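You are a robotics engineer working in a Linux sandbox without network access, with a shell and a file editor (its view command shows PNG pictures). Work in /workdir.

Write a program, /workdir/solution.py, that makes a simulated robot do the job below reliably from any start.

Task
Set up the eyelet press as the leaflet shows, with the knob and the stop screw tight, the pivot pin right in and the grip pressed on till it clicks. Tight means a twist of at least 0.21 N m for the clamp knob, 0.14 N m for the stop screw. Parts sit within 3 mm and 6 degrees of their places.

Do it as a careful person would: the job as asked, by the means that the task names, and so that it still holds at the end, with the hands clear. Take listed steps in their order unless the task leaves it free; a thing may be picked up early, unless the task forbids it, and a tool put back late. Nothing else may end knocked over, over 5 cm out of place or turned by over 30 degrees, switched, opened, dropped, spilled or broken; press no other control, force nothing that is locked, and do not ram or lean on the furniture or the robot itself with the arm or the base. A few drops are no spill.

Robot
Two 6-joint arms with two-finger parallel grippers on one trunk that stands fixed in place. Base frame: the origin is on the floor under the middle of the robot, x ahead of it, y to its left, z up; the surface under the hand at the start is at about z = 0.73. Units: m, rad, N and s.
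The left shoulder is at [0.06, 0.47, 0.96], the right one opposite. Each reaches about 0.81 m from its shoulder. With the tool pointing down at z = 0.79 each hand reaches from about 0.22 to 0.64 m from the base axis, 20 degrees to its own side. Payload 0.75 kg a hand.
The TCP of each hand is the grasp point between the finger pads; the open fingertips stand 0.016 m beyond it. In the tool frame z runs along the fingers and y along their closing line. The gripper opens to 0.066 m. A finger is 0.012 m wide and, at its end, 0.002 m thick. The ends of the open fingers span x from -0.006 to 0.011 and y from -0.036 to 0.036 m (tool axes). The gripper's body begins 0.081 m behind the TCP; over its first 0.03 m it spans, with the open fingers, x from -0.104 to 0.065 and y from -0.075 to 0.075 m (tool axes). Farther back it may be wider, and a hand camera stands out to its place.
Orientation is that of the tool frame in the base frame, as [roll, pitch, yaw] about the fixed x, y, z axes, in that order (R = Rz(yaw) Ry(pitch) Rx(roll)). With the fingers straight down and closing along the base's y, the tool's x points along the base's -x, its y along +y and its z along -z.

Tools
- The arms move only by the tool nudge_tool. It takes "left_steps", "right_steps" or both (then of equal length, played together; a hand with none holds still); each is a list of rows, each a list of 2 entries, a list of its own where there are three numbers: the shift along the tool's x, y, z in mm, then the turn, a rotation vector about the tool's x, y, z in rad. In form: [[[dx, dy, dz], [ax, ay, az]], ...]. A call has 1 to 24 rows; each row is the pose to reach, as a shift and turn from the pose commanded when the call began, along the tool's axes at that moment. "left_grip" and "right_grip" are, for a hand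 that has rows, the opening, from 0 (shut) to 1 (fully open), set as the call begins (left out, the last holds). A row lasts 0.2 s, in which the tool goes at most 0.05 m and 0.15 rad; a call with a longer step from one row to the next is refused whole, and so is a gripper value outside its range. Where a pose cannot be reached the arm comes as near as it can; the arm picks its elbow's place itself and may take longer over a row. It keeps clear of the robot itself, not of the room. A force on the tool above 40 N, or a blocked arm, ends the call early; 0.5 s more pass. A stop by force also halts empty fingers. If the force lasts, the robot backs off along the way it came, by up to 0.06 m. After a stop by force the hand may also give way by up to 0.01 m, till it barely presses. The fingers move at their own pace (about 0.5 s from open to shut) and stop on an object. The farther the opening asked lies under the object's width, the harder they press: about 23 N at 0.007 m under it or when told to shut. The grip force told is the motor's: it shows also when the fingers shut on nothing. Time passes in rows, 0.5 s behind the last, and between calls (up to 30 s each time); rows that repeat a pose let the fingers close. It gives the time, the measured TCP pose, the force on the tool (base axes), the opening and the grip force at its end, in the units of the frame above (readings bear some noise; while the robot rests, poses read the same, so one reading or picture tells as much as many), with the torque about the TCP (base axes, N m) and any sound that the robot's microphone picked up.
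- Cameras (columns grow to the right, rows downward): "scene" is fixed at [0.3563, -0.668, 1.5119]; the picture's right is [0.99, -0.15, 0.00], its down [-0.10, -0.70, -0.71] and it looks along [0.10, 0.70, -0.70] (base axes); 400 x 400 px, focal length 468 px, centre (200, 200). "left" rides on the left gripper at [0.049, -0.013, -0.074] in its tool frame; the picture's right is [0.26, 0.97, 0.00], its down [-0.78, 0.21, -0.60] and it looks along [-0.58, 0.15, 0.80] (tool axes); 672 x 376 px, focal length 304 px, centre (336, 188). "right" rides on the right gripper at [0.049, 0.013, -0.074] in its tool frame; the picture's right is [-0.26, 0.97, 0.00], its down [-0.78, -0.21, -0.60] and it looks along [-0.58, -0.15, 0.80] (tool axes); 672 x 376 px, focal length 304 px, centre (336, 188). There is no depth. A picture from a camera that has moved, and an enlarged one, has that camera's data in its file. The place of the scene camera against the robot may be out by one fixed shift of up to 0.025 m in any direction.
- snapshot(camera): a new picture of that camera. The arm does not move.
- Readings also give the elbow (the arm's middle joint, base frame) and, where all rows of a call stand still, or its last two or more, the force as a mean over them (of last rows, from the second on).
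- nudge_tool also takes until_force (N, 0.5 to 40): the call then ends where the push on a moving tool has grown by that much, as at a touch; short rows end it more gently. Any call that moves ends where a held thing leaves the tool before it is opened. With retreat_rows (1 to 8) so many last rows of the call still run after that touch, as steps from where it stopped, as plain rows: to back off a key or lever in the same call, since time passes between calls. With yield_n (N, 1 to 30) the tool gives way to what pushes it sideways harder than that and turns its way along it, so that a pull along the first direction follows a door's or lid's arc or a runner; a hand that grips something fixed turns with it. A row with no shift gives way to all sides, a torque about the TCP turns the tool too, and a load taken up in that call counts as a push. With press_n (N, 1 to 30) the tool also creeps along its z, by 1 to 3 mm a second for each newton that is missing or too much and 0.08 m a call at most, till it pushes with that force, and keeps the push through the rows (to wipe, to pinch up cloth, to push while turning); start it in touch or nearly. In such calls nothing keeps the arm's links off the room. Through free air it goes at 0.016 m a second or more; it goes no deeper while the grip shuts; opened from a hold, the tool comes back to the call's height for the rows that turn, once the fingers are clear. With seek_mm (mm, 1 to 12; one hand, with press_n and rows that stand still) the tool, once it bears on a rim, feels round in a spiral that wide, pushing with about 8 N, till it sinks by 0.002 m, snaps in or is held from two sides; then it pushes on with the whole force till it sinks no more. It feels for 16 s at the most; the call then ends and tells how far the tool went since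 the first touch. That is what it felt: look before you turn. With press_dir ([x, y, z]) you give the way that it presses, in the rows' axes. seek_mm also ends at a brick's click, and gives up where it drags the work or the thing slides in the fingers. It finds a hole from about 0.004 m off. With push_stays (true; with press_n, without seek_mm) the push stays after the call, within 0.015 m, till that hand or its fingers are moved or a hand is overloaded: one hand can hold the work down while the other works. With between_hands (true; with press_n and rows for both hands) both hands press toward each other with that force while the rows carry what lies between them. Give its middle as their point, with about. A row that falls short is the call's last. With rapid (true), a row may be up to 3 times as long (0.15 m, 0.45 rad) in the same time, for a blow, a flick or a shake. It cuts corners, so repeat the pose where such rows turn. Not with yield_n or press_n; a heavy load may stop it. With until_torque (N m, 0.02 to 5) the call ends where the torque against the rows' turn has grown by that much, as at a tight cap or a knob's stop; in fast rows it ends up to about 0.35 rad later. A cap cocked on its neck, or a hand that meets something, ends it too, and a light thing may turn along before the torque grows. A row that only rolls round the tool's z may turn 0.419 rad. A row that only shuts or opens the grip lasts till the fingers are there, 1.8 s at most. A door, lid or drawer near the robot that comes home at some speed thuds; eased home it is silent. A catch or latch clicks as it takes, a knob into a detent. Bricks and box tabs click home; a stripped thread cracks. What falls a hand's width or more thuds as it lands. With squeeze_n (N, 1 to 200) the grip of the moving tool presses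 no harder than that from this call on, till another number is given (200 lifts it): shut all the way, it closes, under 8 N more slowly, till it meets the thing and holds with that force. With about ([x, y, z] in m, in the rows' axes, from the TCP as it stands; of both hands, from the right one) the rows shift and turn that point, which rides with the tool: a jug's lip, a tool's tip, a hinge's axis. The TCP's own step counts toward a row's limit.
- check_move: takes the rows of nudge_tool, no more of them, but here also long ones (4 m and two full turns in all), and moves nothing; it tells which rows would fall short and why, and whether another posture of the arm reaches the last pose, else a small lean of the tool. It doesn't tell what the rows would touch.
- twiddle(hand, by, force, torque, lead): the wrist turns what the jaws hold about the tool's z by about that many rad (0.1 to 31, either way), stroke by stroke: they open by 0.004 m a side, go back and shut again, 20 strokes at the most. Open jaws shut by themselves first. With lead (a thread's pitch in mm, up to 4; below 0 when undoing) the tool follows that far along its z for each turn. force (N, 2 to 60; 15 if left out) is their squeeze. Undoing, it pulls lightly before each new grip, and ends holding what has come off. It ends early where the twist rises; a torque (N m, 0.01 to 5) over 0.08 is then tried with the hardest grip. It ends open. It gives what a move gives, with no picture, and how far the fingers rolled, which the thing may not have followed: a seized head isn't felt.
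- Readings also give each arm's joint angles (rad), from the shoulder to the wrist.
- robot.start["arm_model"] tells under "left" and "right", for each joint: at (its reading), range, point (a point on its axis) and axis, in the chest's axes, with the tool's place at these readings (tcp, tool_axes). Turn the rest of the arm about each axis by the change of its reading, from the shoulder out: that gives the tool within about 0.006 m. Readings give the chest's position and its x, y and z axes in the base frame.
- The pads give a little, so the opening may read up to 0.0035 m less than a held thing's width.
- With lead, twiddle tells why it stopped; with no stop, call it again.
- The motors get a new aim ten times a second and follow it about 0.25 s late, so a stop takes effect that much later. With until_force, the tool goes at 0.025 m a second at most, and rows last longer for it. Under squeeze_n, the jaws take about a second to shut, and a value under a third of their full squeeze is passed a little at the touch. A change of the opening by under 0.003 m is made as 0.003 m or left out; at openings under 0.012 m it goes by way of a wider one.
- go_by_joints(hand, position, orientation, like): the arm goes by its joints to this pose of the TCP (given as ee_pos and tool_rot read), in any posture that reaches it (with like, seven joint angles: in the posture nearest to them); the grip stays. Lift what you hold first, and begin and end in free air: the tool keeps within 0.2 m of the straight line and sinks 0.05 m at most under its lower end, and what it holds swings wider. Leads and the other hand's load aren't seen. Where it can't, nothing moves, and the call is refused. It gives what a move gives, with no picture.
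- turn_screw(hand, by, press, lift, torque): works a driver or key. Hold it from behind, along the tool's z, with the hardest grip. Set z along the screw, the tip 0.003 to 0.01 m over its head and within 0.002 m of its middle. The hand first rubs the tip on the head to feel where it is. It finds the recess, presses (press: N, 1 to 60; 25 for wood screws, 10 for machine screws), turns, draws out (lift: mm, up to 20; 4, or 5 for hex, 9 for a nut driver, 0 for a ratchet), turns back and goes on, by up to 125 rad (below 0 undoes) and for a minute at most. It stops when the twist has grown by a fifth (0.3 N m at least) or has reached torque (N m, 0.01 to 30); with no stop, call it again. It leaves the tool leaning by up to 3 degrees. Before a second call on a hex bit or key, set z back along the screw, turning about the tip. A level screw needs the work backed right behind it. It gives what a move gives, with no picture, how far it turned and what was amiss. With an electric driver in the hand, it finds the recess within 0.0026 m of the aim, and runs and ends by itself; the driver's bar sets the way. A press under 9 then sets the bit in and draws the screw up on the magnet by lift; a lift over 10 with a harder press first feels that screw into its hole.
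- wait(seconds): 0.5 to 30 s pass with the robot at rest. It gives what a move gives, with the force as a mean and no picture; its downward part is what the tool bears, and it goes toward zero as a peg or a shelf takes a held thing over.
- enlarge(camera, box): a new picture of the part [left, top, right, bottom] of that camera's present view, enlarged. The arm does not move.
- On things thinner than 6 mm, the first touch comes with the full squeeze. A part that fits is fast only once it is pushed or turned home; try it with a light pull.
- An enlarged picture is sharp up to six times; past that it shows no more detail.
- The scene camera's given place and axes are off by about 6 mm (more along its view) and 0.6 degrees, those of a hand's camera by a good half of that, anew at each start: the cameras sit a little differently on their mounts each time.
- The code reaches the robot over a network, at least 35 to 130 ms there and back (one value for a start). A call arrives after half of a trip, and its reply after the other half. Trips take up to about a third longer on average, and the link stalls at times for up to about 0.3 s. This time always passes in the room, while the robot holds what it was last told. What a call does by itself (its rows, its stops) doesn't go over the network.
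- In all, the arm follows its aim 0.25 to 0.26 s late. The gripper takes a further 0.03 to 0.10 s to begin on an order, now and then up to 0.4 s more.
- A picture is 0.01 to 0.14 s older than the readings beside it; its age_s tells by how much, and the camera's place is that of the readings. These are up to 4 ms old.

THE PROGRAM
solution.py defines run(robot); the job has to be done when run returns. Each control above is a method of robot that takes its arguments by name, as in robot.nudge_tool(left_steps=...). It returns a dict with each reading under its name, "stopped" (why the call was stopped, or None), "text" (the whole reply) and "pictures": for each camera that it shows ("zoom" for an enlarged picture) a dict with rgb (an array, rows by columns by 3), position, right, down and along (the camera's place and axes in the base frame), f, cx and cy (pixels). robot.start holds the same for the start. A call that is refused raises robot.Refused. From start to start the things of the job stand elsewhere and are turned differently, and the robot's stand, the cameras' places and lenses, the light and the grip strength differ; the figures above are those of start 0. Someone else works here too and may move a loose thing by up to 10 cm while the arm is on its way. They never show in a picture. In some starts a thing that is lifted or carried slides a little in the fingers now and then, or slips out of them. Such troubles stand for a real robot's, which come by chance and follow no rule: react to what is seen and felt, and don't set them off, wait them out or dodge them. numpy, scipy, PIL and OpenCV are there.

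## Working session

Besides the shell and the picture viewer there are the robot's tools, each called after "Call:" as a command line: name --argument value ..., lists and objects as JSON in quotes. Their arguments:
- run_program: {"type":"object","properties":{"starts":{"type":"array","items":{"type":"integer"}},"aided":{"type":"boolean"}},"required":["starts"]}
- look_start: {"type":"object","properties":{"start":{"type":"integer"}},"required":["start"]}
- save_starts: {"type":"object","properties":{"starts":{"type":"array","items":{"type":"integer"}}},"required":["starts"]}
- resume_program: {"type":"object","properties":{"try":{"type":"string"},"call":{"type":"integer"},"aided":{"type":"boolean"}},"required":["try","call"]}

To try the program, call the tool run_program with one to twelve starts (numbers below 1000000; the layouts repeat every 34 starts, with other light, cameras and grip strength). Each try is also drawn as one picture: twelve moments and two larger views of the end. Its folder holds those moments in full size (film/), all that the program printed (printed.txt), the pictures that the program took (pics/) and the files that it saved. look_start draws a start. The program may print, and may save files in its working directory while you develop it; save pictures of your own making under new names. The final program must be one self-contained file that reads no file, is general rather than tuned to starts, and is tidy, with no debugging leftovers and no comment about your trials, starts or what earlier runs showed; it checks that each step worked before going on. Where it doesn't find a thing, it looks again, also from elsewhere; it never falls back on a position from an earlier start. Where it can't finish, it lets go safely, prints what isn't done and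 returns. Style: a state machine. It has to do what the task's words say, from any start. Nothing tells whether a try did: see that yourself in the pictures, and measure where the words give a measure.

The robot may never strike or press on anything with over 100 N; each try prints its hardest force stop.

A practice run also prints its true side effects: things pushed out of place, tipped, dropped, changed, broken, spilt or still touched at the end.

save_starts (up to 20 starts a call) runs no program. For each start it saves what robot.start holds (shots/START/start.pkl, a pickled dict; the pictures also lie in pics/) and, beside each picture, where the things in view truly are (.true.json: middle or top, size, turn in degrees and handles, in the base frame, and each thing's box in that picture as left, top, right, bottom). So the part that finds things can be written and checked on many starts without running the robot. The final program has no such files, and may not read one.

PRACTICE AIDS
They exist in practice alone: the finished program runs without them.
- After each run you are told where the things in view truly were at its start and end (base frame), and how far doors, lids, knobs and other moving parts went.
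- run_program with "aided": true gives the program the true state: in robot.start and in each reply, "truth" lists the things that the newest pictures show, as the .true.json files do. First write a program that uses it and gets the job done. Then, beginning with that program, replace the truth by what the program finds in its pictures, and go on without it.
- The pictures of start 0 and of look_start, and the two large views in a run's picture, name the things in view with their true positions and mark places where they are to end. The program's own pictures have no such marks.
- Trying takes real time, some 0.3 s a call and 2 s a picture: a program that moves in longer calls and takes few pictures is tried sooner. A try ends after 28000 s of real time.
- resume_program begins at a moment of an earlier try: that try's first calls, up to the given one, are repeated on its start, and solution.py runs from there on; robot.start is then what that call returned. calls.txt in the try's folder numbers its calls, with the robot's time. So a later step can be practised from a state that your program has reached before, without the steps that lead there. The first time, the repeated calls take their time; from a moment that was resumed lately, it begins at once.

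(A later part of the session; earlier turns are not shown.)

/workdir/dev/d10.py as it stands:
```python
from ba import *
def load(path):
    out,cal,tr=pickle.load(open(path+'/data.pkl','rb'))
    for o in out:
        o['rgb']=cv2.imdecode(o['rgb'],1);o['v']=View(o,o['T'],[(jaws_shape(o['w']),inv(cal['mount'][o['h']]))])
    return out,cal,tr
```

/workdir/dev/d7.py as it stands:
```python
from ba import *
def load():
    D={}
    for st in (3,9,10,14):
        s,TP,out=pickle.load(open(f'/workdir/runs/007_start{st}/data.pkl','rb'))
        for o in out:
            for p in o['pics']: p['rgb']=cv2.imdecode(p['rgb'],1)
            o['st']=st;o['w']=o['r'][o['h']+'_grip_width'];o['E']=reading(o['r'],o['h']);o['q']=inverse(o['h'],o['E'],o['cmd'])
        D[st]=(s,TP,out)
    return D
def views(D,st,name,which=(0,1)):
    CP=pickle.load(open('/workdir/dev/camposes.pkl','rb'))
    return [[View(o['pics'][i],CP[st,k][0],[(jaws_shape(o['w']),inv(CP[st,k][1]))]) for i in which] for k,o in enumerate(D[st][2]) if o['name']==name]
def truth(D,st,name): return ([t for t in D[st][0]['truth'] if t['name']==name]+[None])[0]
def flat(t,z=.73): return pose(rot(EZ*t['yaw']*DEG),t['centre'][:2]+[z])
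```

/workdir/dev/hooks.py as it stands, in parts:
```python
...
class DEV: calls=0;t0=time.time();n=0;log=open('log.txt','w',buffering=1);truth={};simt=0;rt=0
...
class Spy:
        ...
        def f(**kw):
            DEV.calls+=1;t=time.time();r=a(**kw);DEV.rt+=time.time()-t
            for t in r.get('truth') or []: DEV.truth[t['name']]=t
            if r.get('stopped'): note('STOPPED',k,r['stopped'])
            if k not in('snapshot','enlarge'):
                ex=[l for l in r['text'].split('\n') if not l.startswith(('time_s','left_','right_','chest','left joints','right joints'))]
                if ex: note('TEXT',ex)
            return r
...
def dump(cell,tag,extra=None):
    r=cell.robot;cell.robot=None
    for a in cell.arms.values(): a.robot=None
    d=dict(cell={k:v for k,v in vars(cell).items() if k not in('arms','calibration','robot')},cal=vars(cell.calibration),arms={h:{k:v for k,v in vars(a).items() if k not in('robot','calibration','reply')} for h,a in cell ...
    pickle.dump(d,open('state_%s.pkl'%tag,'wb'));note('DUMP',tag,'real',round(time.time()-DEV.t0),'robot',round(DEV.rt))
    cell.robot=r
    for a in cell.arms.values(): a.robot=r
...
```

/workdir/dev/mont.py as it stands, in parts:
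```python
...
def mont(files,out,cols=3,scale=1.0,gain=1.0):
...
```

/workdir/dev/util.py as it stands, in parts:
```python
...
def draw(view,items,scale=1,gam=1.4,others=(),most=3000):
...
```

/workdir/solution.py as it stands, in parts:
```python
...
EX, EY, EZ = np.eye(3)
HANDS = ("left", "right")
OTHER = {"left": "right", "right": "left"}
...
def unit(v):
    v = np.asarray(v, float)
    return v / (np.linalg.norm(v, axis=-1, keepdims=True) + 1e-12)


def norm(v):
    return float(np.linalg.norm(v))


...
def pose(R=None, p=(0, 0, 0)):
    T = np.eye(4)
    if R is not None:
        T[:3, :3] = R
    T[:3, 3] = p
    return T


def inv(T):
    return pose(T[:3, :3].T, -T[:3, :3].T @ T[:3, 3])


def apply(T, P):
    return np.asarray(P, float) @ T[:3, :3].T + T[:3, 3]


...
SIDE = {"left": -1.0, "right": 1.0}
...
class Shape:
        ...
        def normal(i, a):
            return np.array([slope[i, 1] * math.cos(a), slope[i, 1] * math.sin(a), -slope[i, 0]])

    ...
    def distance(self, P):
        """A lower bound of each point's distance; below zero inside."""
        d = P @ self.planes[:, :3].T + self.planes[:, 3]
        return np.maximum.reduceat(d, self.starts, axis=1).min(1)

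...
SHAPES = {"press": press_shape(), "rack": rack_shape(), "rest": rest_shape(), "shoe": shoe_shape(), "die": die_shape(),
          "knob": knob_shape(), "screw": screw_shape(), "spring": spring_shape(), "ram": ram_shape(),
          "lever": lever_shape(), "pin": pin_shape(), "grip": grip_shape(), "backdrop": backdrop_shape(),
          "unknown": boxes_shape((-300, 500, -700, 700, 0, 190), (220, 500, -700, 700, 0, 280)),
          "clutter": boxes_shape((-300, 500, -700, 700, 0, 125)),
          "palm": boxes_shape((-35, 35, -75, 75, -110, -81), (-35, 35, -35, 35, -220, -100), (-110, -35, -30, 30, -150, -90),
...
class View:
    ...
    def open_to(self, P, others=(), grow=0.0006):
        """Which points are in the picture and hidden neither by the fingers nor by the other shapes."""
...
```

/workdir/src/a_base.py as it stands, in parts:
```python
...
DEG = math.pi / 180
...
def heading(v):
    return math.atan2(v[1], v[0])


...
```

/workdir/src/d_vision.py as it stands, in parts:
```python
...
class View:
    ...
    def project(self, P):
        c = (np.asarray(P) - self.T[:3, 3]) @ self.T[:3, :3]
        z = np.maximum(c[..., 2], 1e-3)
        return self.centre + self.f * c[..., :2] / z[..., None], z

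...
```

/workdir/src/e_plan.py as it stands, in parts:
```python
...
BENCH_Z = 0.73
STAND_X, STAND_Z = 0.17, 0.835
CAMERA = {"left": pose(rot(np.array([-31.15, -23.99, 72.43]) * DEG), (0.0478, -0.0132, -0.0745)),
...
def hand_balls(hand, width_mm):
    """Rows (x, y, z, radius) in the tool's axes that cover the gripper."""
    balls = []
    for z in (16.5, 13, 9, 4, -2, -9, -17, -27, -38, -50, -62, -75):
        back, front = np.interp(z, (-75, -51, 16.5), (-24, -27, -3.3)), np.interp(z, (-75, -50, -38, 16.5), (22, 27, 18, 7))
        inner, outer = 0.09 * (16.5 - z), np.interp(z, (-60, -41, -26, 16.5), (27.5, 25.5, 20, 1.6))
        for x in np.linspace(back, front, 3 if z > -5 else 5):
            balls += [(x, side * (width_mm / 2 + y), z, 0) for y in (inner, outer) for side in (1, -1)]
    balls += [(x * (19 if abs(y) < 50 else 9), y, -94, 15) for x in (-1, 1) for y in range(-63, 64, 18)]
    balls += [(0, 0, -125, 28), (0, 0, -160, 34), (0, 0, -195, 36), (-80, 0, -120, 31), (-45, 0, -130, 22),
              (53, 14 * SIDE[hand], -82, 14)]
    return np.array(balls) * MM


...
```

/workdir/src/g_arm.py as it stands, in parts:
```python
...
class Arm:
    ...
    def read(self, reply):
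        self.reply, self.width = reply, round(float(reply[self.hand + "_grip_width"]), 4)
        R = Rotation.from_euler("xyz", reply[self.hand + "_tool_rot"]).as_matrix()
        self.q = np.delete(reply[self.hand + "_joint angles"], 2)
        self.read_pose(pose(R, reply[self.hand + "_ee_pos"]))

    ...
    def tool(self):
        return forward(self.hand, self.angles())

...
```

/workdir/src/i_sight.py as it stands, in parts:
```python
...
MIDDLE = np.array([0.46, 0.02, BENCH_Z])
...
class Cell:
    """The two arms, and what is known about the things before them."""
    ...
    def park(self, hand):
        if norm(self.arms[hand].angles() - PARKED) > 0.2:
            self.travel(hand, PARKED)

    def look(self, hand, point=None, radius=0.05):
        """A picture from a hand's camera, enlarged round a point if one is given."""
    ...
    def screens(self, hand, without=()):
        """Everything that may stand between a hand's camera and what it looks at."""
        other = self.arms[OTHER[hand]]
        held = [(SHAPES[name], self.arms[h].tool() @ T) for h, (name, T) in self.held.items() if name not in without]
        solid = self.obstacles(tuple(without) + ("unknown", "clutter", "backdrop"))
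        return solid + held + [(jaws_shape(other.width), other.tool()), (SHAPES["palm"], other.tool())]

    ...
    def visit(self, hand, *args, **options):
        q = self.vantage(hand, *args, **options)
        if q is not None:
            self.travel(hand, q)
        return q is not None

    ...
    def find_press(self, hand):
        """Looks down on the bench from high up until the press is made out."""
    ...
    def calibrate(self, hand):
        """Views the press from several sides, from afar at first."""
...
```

View /workdir/pics/m.png

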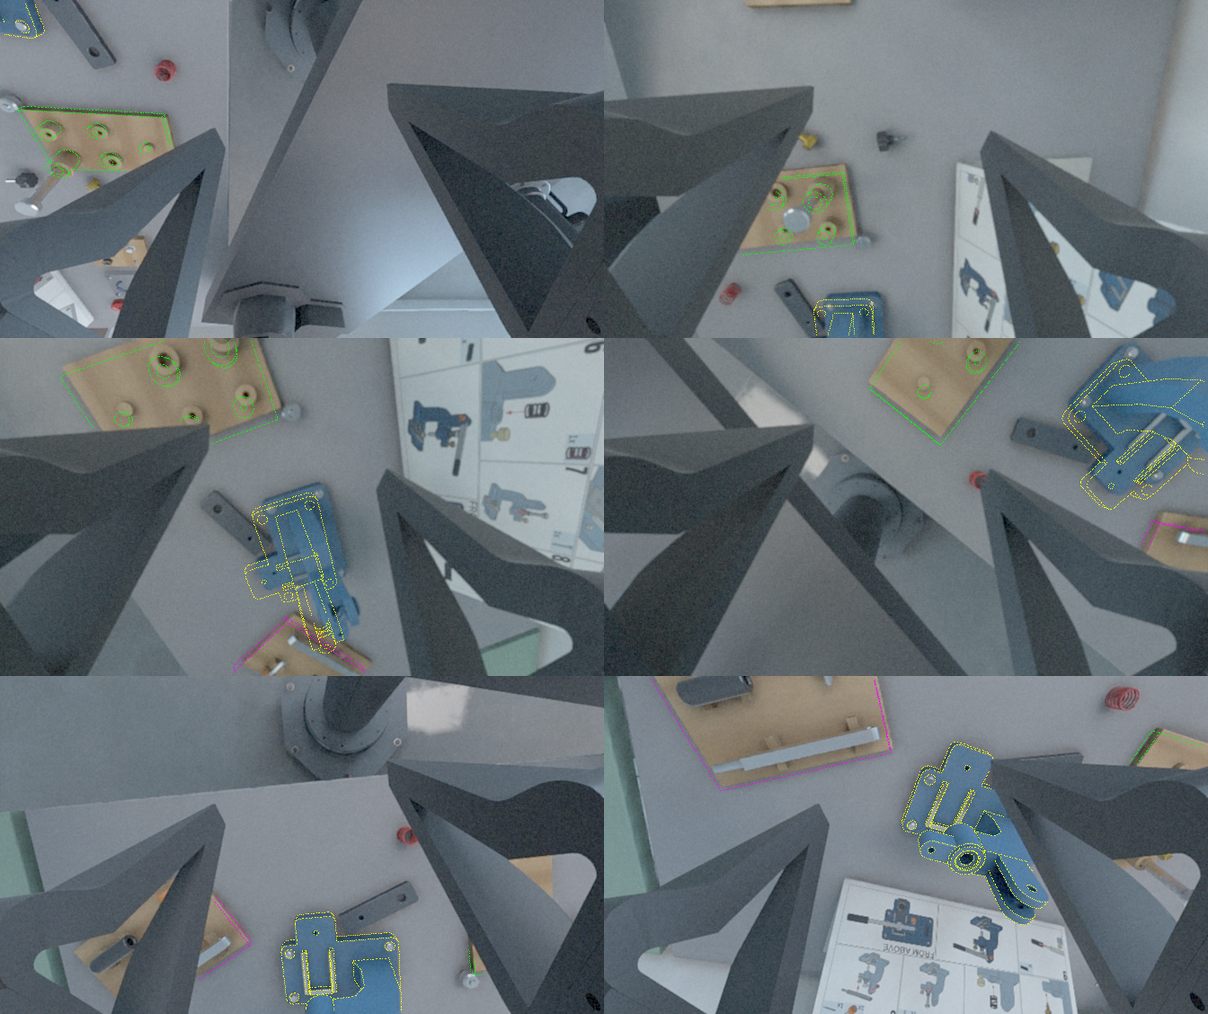

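```bash
cd /workdir
python3 - <<'E'
p='/workdir/src/e_plan.py';s=open(p).read()
s=s.replace("STAND_X, STAND_Z = 0.17, 0.835","STAND_X, STAND_Z = 0.18, 0.835")
a=s.index("    balls += [(0, 0, -125");b=s.index("    return np.array(balls)")
s=s[:a]+'''    balls += [(-10, 0, z, 33) for z in (-122, -145, -170)] + [(0, 0, -198, 36), (-48, 0, -127, 17)]
    balls += [(x, y, z, 13) for x, z in ((-98, -108), (-103, -119), (-86, -115), (-73, -126)) for y in (-12, 0, 12)]
    balls += [(53, 14 * SIDE[hand], -83, 14), (36, 12 * SIDE[hand], -90, 9), (-31, 0, -96, 12)]
'''+s[b:]
s=s.replace("balls += [(x, side * (width_mm / 2 + y), z, 0) for","balls += [(x, side * (width_mm / 2 + y), z, max(0, -z / 40)) for")
open(p,'w').write(s)
E
cat >> src/i_sight.py <<'E'

    def roam(self, centre, spread_by):
        """Yields hands and their pictures, each aimed at the part of the bench that has been seen least so far."""
        cells = np.array([(x, y, BENCH_Z + 0.018) for x in np.arange(0.16, 0.76, 0.02) for y in np.arange(-0.56, 0.62, 0.02)])
        local = apply(inv(self.calibration.press), cells)
        cells = cells[(local[:, 0] < 0.17) & (local[:, 0] > -0.3) & (SHAPES["press"].distance(local) > 0)]
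        want = np.exp(-0.5 * (np.linalg.norm((cells - centre)[:, :2], axis=1) / spread_by) ** 2)
        near = np.exp(-0.5 * (cdist(cells, cells) / 0.09) ** 2).astype(np.float32)
        while True:
            k = (near @ want).argmax()
            hand = "left" if cells[k, 1] > self.rng.uniform(-0.04, 0.04) else "right"
            self.park(OTHER[hand])
            away = unit((cells[k] - self.calibration.press[:3, 3]) * (1, 1, 0))
            want *= 1 - 0.3 * near[k]
            if self.visit(hand, cells[k], 0.34, EZ + 0.2 * away + self.rng.normal(size=3) * 0.15, without=SHAPES):
                view = self.look(hand)
                close = np.linalg.norm(cells - view.T[:3, 3], axis=1) < 0.47
                want[close & view.open_to(cells, self.screens(hand, self.things), 0.004)] *= 0.15
                yield hand, view
E
cat > dev/t6.py <<'E'
def run(robot):
    robot=Spy(robot);c=Cell(robot);out=[]
    def keep(tag,h,v): out.append(dict(tag=tag,h=h,rgb=cv2.imencode('.png',v.rgb)[1],f=v.f,cx=v.centre[0]+.5,cy=v.centre[1]+.5,T=v.T,w=c.arms[h].width,other=c.arms[OTHER[h]].tool(),neutral=c.neutral[h]))
    for h in HANDS:
        c.park(OTHER[h]);c.find_press(h);c.things={'clutter':pose(None,MIDDLE),'backdrop':c.calibration.press};c.calibrate(h)
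    for h,v in itertools.islice(c.roam(apply(c.calibration.press,(-.05,.08,0)),.22),9):
        keep('survey',h,v)
        for n in ('eyelet die','clamp knob','stop screw','return spring'):
            if n in DEV.truth and v.open_to(np.array([DEV.truth[n]['centre']]))[0] and norm(np.array(DEV.truth[n]['centre'])-v.T[:3,3])<.47: keep(n,h,c.look(h,np.array(DEV.truth[n]['centre']),.04))
    h='left';c.park('right')
    if c.visit(h,apply(c.calibration.press,(.2,.05,.1)),.5,(-1,-.3*SIDE[h],.9),without=['press']): keep('leaflet',h,c.look(h))
    dump(c,'cal',DEV.truth)
    pickle.dump((out,vars(c.calibration),DEV.truth),open('data.pkl','wb'))
E
cat src/*.py dev/hooks.py dev/t6.py > solution.py
```

```text
(no output)
```

Call:
run_program --starts '[2,4,5,6,7,8,11,12,15,19]' --aided true

```text
start 2: the program ran to its end; ended at 209 s after 92 calls; force stops 0; side effects: none; picture: runs/011_start2/film.png
truly, at the start (base frame, m): die shoe middle [0.395, 0.303, 0.735], turned 63.0 degrees; eyelet die middle [0.383, -0.019, 0.742], turned -58.0 degrees; return spring middle [0.363, 0.175, 0.743], turned -22.0 degrees; press ram middle [0.552, 0.246, 0.797], turned -79.0 degrees; press lever middle [0.532, -0.195, 0.762], turned 171.0 degrees; pivot pin middle [0.441, -0.177, 0.755], turned -64.0 degrees; clamp knob middle [0.624, 0.227, 0.744], turned 103.0 degrees; stop screw middle [0.509, 0.218, 0.753], turned -23.0 degrees; lever grip middle [0.49, -0.27, 0.759], turned -65.0 degrees; tooling rack middle [0.496, 0.207, 0.752], turned -79.0 degrees; lever rest middle [0.497, -0.216, 0.742], turned -64.0 degrees; rewind button middle [0.425, 0.488, 0.747], turned -79.0 degrees
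truly, at the end (base frame, m): die shoe middle [0.395, 0.303, 0.735], turned 63.0 degrees; eyelet die middle [0.383, -0.019, 0.742], turned -58.0 degrees; return spring middle [0.363, 0.175, 0.743], turned -22.0 degrees; press ram middle [0.552, 0.246, 0.797], turned -79.0 degrees; press lever middle [0.532, -0.195, 0.762], turned 171.0 degrees; pivot pin middle [0.441, -0.177, 0.755], turned -64.0 degrees; clamp knob middle [0.624, 0.227, 0.744], turned 103.0 degrees; stop screw middle [0.509, 0.218, 0.753], turned -23.0 degrees; lever grip middle [0.49, -0.27, 0.759], turned -65.0 degrees; tooling rack middle [0.496, 0.207, 0.752], turned -79.0 degrees; eyelet press leaflet middle [0.84, 0.164, 0.863], turned -69.0 degrees

start 4: the program ran to its end; ended at 203 s after 92 calls; force stops 0; side effects: none; picture: runs/011_start4/film.png
truly, at the start (base frame, m): die shoe middle [0.389, 0.113, 0.735], turned 68.0 degrees; eyelet die middle [0.439, 0.098, 0.752], turned -125.0 degrees; return spring middle [0.323, 0.257, 0.74], turned 151.0 degrees; press ram middle [0.493, 0.346, 0.797], turned -95.0 degrees; press lever middle [0.483, -0.192, 0.762], turned 136.0 degrees; pivot pin middle [0.42, -0.126, 0.755], turned -99.0 degrees; clamp knob middle [0.532, 0.163, 0.744], turned 72.0 degrees; stop screw middle [0.369, 0.244, 0.738], turned -5.0 degrees; lever grip middle [0.406, -0.23, 0.759], turned -100.0 degrees; lever rest middle [0.443, -0.19, 0.742], turned -99.0 degrees; tooling rack middle [0.428, 0.323, 0.752], turned -95.0 degrees
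truly, at the end (base frame, m): die shoe middle [0.389, 0.113, 0.735], turned 68.0 degrees; eyelet die middle [0.439, 0.098, 0.752], turned -125.0 degrees; return spring middle [0.323, 0.257, 0.74], turned 151.0 degrees; press ram middle [0.493, 0.346, 0.797], turned -95.0 degrees; press lever middle [0.483, -0.192, 0.762], turned 136.0 degrees; pivot pin middle [0.42, -0.126, 0.755], turned -99.0 degrees; clamp knob middle [0.532, 0.163, 0.744], turned 72.0 degrees; stop screw middle [0.369, 0.244, 0.738], turned -5.0 degrees; lever grip middle [0.406, -0.23, 0.759], turned -100.0 degrees; board cover middle [0.39, -0.543, 0.743], turned -8.0 degrees; tooling rack middle [0.428, 0.323, 0.752], turned -95.0 degrees

start 5: the program ran to its end; ended at 230 s after 98 calls; force stops 0; side effects: none; picture: runs/011_start5/film.png
truly, at the start (base frame, m): die shoe middle [0.321, 0.023, 0.735], turned 86.0 degrees; eyelet die middle [0.242, 0.147, 0.742], turned 111.0 degrees; return spring middle [0.531, 0.28, 0.743], turned 86.0 degrees; press ram middle [0.379, 0.294, 0.797], turned -56.0 degrees; press lever middle [0.517, -0.09, 0.762], turned -153.0 degrees; pivot pin middle [0.433, -0.129, 0.755], turned -28.0 degrees; clamp knob middle [0.444, 0.174, 0.744], turned 97.0 degrees; stop screw middle [0.311, 0.239, 0.753], turned -109.0 degrees; lever grip middle [0.527, -0.175, 0.759], turned -28.0 degrees; tooling rack middle [0.344, 0.236, 0.752], turned -56.0 degrees; lever rest middle [0.502, -0.128, 0.742], turned -28.0 degrees; brake ring middle [0.242, 0.484, 0.751], turned -57.0 degrees; small parts board middle [0.205, 0.489, 0.741], turned -57.0 degrees
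truly, at the end (base frame, m): die shoe middle [0.321, 0.023, 0.735], turned 86.0 degrees; eyelet die middle [0.242, 0.147, 0.742], turned 111.0 degrees; return spring middle [0.531, 0.28, 0.743], turned 86.0 degrees; press ram middle [0.379, 0.294, 0.797], turned -56.0 degrees; press lever middle [0.517, -0.09, 0.762], turned -153.0 degrees; pivot pin middle [0.433, -0.129, 0.755], turned -28.0 degrees; clamp knob middle [0.444, 0.174, 0.744], turned 97.0 degrees; stop screw middle [0.311, 0.239, 0.753], turned -109.0 degrees; lever grip middle [0.527, -0.175, 0.759], turned -28.0 degrees; tooling rack middle [0.344, 0.236, 0.752], turned -56.0 degrees

start 6: the program ran to its end; ended at 239 s after 104 calls; force stops 0; side effects: none; picture: runs/011_start6/film.png
truly, at the start (base frame, m): die shoe middle [0.403, -0.024, 0.735], turned 147.0 degrees; eyelet die middle [0.435, -0.024, 0.742], turned -4.0 degrees; return spring middle [0.39, 0.187, 0.755], turned -123.0 degrees; press ram middle [0.479, 0.265, 0.797], turned -82.0 degrees; press lever middle [0.578, -0.32, 0.762], turned 125.0 degrees; pivot pin middle [0.528, -0.242, 0.755], turned -110.0 degrees; clamp knob middle [0.631, 0.183, 0.744], turned -84.0 degrees; stop screw middle [0.579, 0.05, 0.741], turned 91.0 degrees; lever grip middle [0.495, -0.342, 0.759], turned -111.0 degrees; tooling rack middle [0.422, 0.229, 0.752], turned -82.0 degrees; lever rest middle [0.539, -0.31, 0.742], turned -110.0 degrees
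truly, at the end (base frame, m): die shoe middle [0.403, -0.024, 0.735], turned 147.0 degrees; eyelet die middle [0.435, -0.024, 0.742], turned -4.0 degrees; return spring middle [0.39, 0.187, 0.755], turned -123.0 degrees; press ram middle [0.479, 0.265, 0.797], turned -82.0 degrees; press lever middle [0.578, -0.32, 0.762], turned 125.0 degrees; pivot pin middle [0.528, -0.242, 0.755], turned -110.0 degrees; clamp knob middle [0.631, 0.183, 0.744], turned -84.0 degrees; stop screw middle [0.579, 0.05, 0.741], turned 91.0 degrees; lever grip middle [0.495, -0.342, 0.759], turned -111.0 degrees; board cover middle [0.433, -0.653, 0.743], turned -4.0 degrees; tooling rack middle [0.422, 0.229, 0.752], turned -82.0 degrees

start 7: the program ran to its end; ended at 188 s after 84 calls; force stops 0; side effects: none; picture: runs/011_start7/film.png
truly, at the start (base frame, m): die shoe middle [0.576, -0.252, 0.735], turned 41.0 degrees; eyelet die middle [0.306, -0.028, 0.742], turned 50.0 degrees; return spring middle [0.322, 0.165, 0.743], turned -26.0 degrees; press ram middle [0.522, 0.224, 0.797], turned -56.0 degrees; press lever middle [0.368, -0.291, 0.762], turned 153.0 degrees; pivot pin middle [0.288, -0.246, 0.755], turned -82.0 degrees; clamp knob middle [0.496, 0.022, 0.744], turned 151.0 degrees; stop screw middle [0.476, 0.22, 0.753], turned -14.0 degrees; lever grip middle [0.306, -0.35, 0.759], turned -82.0 degrees; tooling rack middle [0.487, 0.166, 0.752], turned -56.0 degrees; lever rest middle [0.329, -0.301, 0.742], turned -82.0 degrees
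truly, at the end (base frame, m): die shoe middle [0.576, -0.252, 0.735], turned 41.0 degrees; eyelet die middle [0.306, -0.028, 0.742], turned 50.0 degrees; return spring middle [0.322, 0.165, 0.743], turned -26.0 degrees; press ram middle [0.522, 0.224, 0.797], turned -56.0 degrees; clamp knob middle [0.496, 0.022, 0.744], turned 151.0 degrees; stop screw middle [0.476, 0.22, 0.753], turned -14.0 degrees; tooling rack middle [0.487, 0.166, 0.752], turned -56.0 degrees; board cover middle [0.478, -0.708, 0.743], turned 3.0 degrees; lever rest middle [0.329, -0.301, 0.742], turned -82.0 degrees

start 8: the program ran to its end; ended at 208 s after 91 calls; force stops 0; side effects: none; picture: runs/011_start8/film.png
truly, at the start (base frame, m): die shoe middle [0.341, -0.14, 0.735], turned 31.0 degrees; eyelet die middle [0.367, 0.142, 0.742], turned -7.0 degrees; return spring middle [0.271, 0.296, 0.743], turned -27.0 degrees; press ram middle [0.492, 0.338, 0.797], turned -90.0 degrees; press lever middle [0.62, -0.186, 0.762], turned 150.0 degrees; pivot pin middle [0.542, -0.138, 0.755], turned -85.0 degrees; clamp knob middle [0.466, 0.166, 0.744], turned 113.0 degrees; stop screw middle [0.417, 0.395, 0.746], turned 93.0 degrees; lever grip middle [0.555, -0.242, 0.759], turned -85.0 degrees; tooling rack middle [0.43, 0.31, 0.752], turned -90.0 degrees
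truly, at the end (base frame, m): eyelet die middle [0.367, 0.142, 0.742], turned -7.0 degrees; return spring middle [0.271, 0.296, 0.743], turned -27.0 degrees; press ram middle [0.492, 0.338, 0.797], turned -90.0 degrees; press lever middle [0.62, -0.186, 0.762], turned 150.0 degrees; pivot pin middle [0.542, -0.138, 0.755], turned -85.0 degrees; clamp knob middle [0.466, 0.166, 0.744], turned 113.0 degrees; stop screw middle [0.417, 0.395, 0.746], turned 93.0 degrees; lever grip middle [0.555, -0.242, 0.759], turned -85.0 degrees; tooling rack middle [0.43, 0.31, 0.752], turned -90.0 degrees; board cover middle [0.515, -0.56, 0.743], turned 7.0 degrees

start 11: the program ran to its end; ended at 210 s after 92 calls; force stops 0; side effects: none; picture: runs/011_start11/film.png
truly, at the start (base frame, m): die shoe middle [0.54, 0.193, 0.735], turned -179.0 degrees; eyelet die middle [0.374, 0.316, 0.754], turned 103.0 degrees; return spring middle [0.245, 0.222, 0.743], turned -47.0 degrees; press ram middle [0.345, 0.386, 0.797], turned -73.0 degrees; press lever middle [0.454, -0.065, 0.762], turned 149.0 degrees; pivot pin middle [0.378, -0.014, 0.755], turned -86.0 degrees; clamp knob middle [0.533, 0.328, 0.744], turned -93.0 degrees; stop screw middle [0.393, 0.234, 0.741], turned -29.0 degrees; lever grip middle [0.388, -0.119, 0.759], turned -87.0 degrees; lever rest middle [0.415, -0.072, 0.742], turned -86.0 degrees; tooling rack middle [0.293, 0.342, 0.752], turned -73.0 degrees; eyelet press leaflet middle [0.713, 0.087, 0.863], turned -79.0 degrees
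truly, at the end (base frame, m): die shoe middle [0.54, 0.193, 0.735], turned -179.0 degrees; eyelet die middle [0.374, 0.316, 0.754], turned 103.0 degrees; return spring middle [0.245, 0.222, 0.743], turned -47.0 degrees; press ram middle [0.345, 0.386, 0.797], turned -73.0 degrees; press lever middle [0.454, -0.065, 0.762], turned 149.0 degrees; pivot pin middle [0.378, -0.014, 0.755], turned -86.0 degrees; clamp knob middle [0.533, 0.328, 0.744], turned -93.0 degrees; stop screw middle [0.393, 0.234, 0.741], turned -29.0 degrees; lever grip middle [0.388, -0.119, 0.759], turned -87.0 degrees; tooling rack middle [0.293, 0.342, 0.752], turned -73.0 degrees; board cover middle [0.501, -0.482, 0.743], turned 10.0 degrees

start 12: the program ran to its end; ended at 189 s after 83 calls; force stops 0; side effects: none; picture: runs/011_start12/film.png
truly, at the start (base frame, m): die shoe middle [0.366, 0.25, 0.735], turned 102.0 degrees; eyelet die middle [0.637, 0.032, 0.742], turned -174.0 degrees; return spring middle [0.55, 0.238, 0.743], turned -116.0 degrees; press ram middle [0.441, 0.131, 0.797], turned -42.0 degrees; press lever middle [0.644, -0.336, 0.762], turned 134.0 degrees; pivot pin middle [0.583, -0.267, 0.755], turned -101.0 degrees; clamp knob middle [0.615, 0.076, 0.744], turned -67.0 degrees; stop screw middle [0.437, 0.073, 0.753], turned -68.0 degrees; lever grip middle [0.566, -0.371, 0.759], turned -102.0 degrees; tooling rack middle [0.421, 0.066, 0.752], turned -42.0 degrees
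truly, at the end (base frame, m): die shoe middle [0.366, 0.25, 0.735], turned 102.0 degrees; eyelet die middle [0.637, 0.032, 0.742], turned -174.0 degrees; return spring middle [0.55, 0.238, 0.743], turned -116.0 degrees; press ram middle [0.441, 0.131, 0.797], turned -42.0 degrees; press lever middle [0.644, -0.336, 0.762], turned 134.0 degrees; pivot pin middle [0.583, -0.267, 0.755], turned -101.0 degrees; clamp knob middle [0.615, 0.076, 0.744], turned -67.0 degrees; stop screw middle [0.437, 0.073, 0.753], turned -68.0 degrees; lever grip middle [0.566, -0.371, 0.759], turned -102.0 degrees; tooling rack middle [0.421, 0.066, 0.752], turned -42.0 degrees

start 15: the program ran to its end; ended at 192 s after 94 calls; force stops 0; side effects: none; picture: runs/011_start15/film.png
truly, at the start (base frame, m): die shoe middle [0.499, 0.147, 0.735], turned -52.0 degrees; eyelet die middle [0.391, 0.29, 0.742], turned 137.0 degrees; return spring middle [0.363, 0.343, 0.743], turned 173.0 degrees; press ram middle [0.396, 0.483, 0.797], turned -88.0 degrees; press lever middle [0.371, -0.061, 0.762], turned 170.0 degrees; pivot pin middle [0.281, -0.042, 0.755], turned -65.0 degrees; clamp knob middle [0.437, 0.433, 0.744], turned 37.0 degrees; stop screw middle [0.308, 0.28, 0.741], turned -25.0 degrees; lever grip middle [0.329, -0.136, 0.759], turned -65.0 degrees; lever rest middle [0.337, -0.082, 0.742], turned -65.0 degrees; tooling rack middle [0.335, 0.452, 0.752], turned -88.0 degrees
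truly, at the end (base frame, m): die shoe middle [0.499, 0.147, 0.735], turned -52.0 degrees; eyelet die middle [0.391, 0.29, 0.742], turned 137.0 degrees; return spring middle [0.363, 0.343, 0.743], turned 173.0 degrees; press ram middle [0.396, 0.483, 0.797], turned -88.0 degrees; press lever middle [0.371, -0.061, 0.762], turned 170.0 degrees; pivot pin middle [0.281, -0.042, 0.755], turned -65.0 degrees; clamp knob middle [0.437, 0.433, 0.744], turned 37.0 degrees; stop screw middle [0.308, 0.28, 0.741], turned -25.0 degrees; lever grip middle [0.329, -0.136, 0.759], turned -65.0 degrees; tooling rack middle [0.335, 0.452, 0.752], turned -88.0 degrees; board cover middle [0.469, -0.414, 0.743], turned 13.0 degrees

start 19: the program ran to its end; ended at 197 s after 92 calls; force stops 0; side effects: none; picture: runs/011_start19/film.png
truly, at the start (base frame, m): die shoe middle [0.505, -0.129, 0.735], turned -143.0 degrees; return spring middle [0.236, 0.123, 0.743], turned 154.0 degrees; press ram middle [0.454, 0.077, 0.797], turned -119.0 degrees; press lever middle [0.492, -0.345, 0.762], turned -177.0 degrees; pivot pin middle [0.4, -0.346, 0.755], turned -52.0 degrees; clamp knob middle [0.456, -0.025, 0.744], turned -171.0 degrees; stop screw middle [0.408, -0.012, 0.741], turned 87.0 degrees; lever grip middle [0.467, -0.427, 0.759], turned -52.0 degrees; tooling rack middle [0.386, 0.083, 0.752], turned -119.0 degrees; lever rest middle [0.463, -0.373, 0.742], turned -52.0 degrees; rewind button middle [0.293, 0.355, 0.747], turned -83.0 degrees
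truly, at the end (base frame, m): die shoe middle [0.505, -0.129, 0.735], turned -143.0 degrees; eyelet die middle [0.523, -0.198, 0.742], turned 89.0 degrees; return spring middle [0.236, 0.123, 0.743], turned 154.0 degrees; press ram middle [0.454, 0.077, 0.797], turned -119.0 degrees; press lever middle [0.492, -0.345, 0.762], turned -177.0 degrees; pivot pin middle [0.4, -0.346, 0.755], turned -52.0 degrees; clamp knob middle [0.456, -0.025, 0.744], turned -171.0 degrees; stop screw middle [0.408, -0.012, 0.741], turned 87.0 degrees; lever grip middle [0.467, -0.427, 0.759], turned -52.0 degrees; tooling rack middle [0.386, 0.083, 0.752], turned -119.0 degrees; board cover middle [0.431, -0.762, 0.743], turned 7.0 degrees; lever rest middle [0.463, -0.373, 0.742], turned -52.0 degrees
```

```bash
cd /workdir; for d in runs/011*; do echo $d $(grep -E "search|press|mount" $d/log.txt | awk '{printf "%d ",$4*100}') $(tail -1 $d/log.txt); done; cat > dev/v14.py <<'E'
from d10 import *
from d7 import flat
ims=[]
for st,n in ((2,'stop screw'),(5,'stop screw'),(7,'stop screw'),(12,'stop screw'),(4,'stop screw'),(4,'eyelet die'),(6,'eyelet die'),(6,'return spring'),(11,'eyelet die'),(7,'clamp knob')):
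    out,cal,tr=load(f'runs/011_start{st}')
    o=[o for o in out if o['tag']==n]
    if o: v=o[0]['v'];ims.append(cv2.getRectSubPix(draw(v,[]),(376,376),tuple(v.project(tr[n]['centre'])[0])))
    P=inv(cal['press']);f=lambda n:(lambda X:(int(X[0,3]*1000),int(X[1,3]*1000),int(heading(X[:3,0])/DEG)))(P@flat(tr[n])) if n in tr else None
    print(st,cal['press'][:3,3]*1000,int(heading(cal['press'][:3,0])/DEG),f('eyelet press leaflet'),f('tooling rack'),f('lever rest'),f('small parts board'),f('board cover'))
mont(ims,'pics/m.png',5,.62)
E
rm pics/m*.png; python3 dev/v14.py | sort -un
```

```text
runs/011_start11 35 72 64 68 72 67 69 65 73 33 80 75 74 73 75 74 77 76 76 79 [92] DUMP cal real 107 robot 98
runs/011_start12 78 67 66 71 73 70 72 68 71 77 78 76 78 77 72 74 80 79 73 80 [83] DUMP cal real 101 robot 92
runs/011_start15 77 70 68 70 74 69 68 69 74 75 79 75 73 73 73 76 76 75 76 78 [94] DUMP cal real 103 robot 93
runs/011_start19 78 79 78 69 72 70 76 73 75 71 72 77 76 73 74 75 71 72 76 76 72 77 [92] DUMP cal real 102 robot 93
runs/011_start2 78 72 71 76 79 76 76 72 76 76 76 75 74 76 72 73 77 75 71 79 [92] DUMP cal real 107 robot 99
runs/011_start4 79 74 69 69 72 71 69 67 74 76 77 75 78 78 77 75 79 80 76 80 [92] DUMP cal real 106 robot 96
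runs/011_start5 80 70 72 72 78 72 71 74 74 79 76 74 72 67 64 72 73 71 66 76 [98] DUMP cal real 116 robot 107
runs/011_start6 82 72 72 72 78 78 77 73 75 79 73 71 70 69 68 72 69 70 72 74 [104] DUMP cal real 113 robot 103
runs/011_start7 80 71 73 75 79 74 75 74 78 79 76 69 69 71 69 71 73 73 66 77 [84] DUMP cal real 100 robot 91
runs/011_start8 43 67 65 67 68 67 68 65 70 41 77 74 72 74 75 73 78 76 74 77 [91] DUMP cal real 109 robot 99
2 [581.33 -32.65 730.27] 11 (291, 143, -80) (-37, 251, -90) (-117, -163, -75) (-22, 566, -90) (-41, -583, 0)
4 [508.18  19.83 730.03] -8 (294, 2, -90) (-122, 288, -86) (-34, -216, -90) (-25, 575, -89) (-36, -573, 0)
5 [538.14  24.74 730.16] 32 (273, -29, -87) (-48, 282, -88) (-113, -108, -60) (-27, 570, -89) (-44, -579, 0)
6 [523.14 -77.82 730.09] -4 (269, -74, -89) (-122, 298, -77) (32, -230, -105) (-30, 570, -89) (-48, -580, 0)
7 [ 499.77 -128.18  730.08] 3 (255, 64, -89) (4, 294, -59) (-180, -162, -85) (-34, 572, -90) (-55, -577, 0)
11 [450.57  93.16 730.14] 8 (258, -44, -87) (-119, 269, -81) (-59, -158, -94) (-38, 573, -88) (-34, -576, 1)
12 [ 538.2  -118.48  730.26] 11 (286, 110, -89) (-77, 204, -53) (20, -223, -112) (-28, 564, -90) (-59, -585, 0)
```

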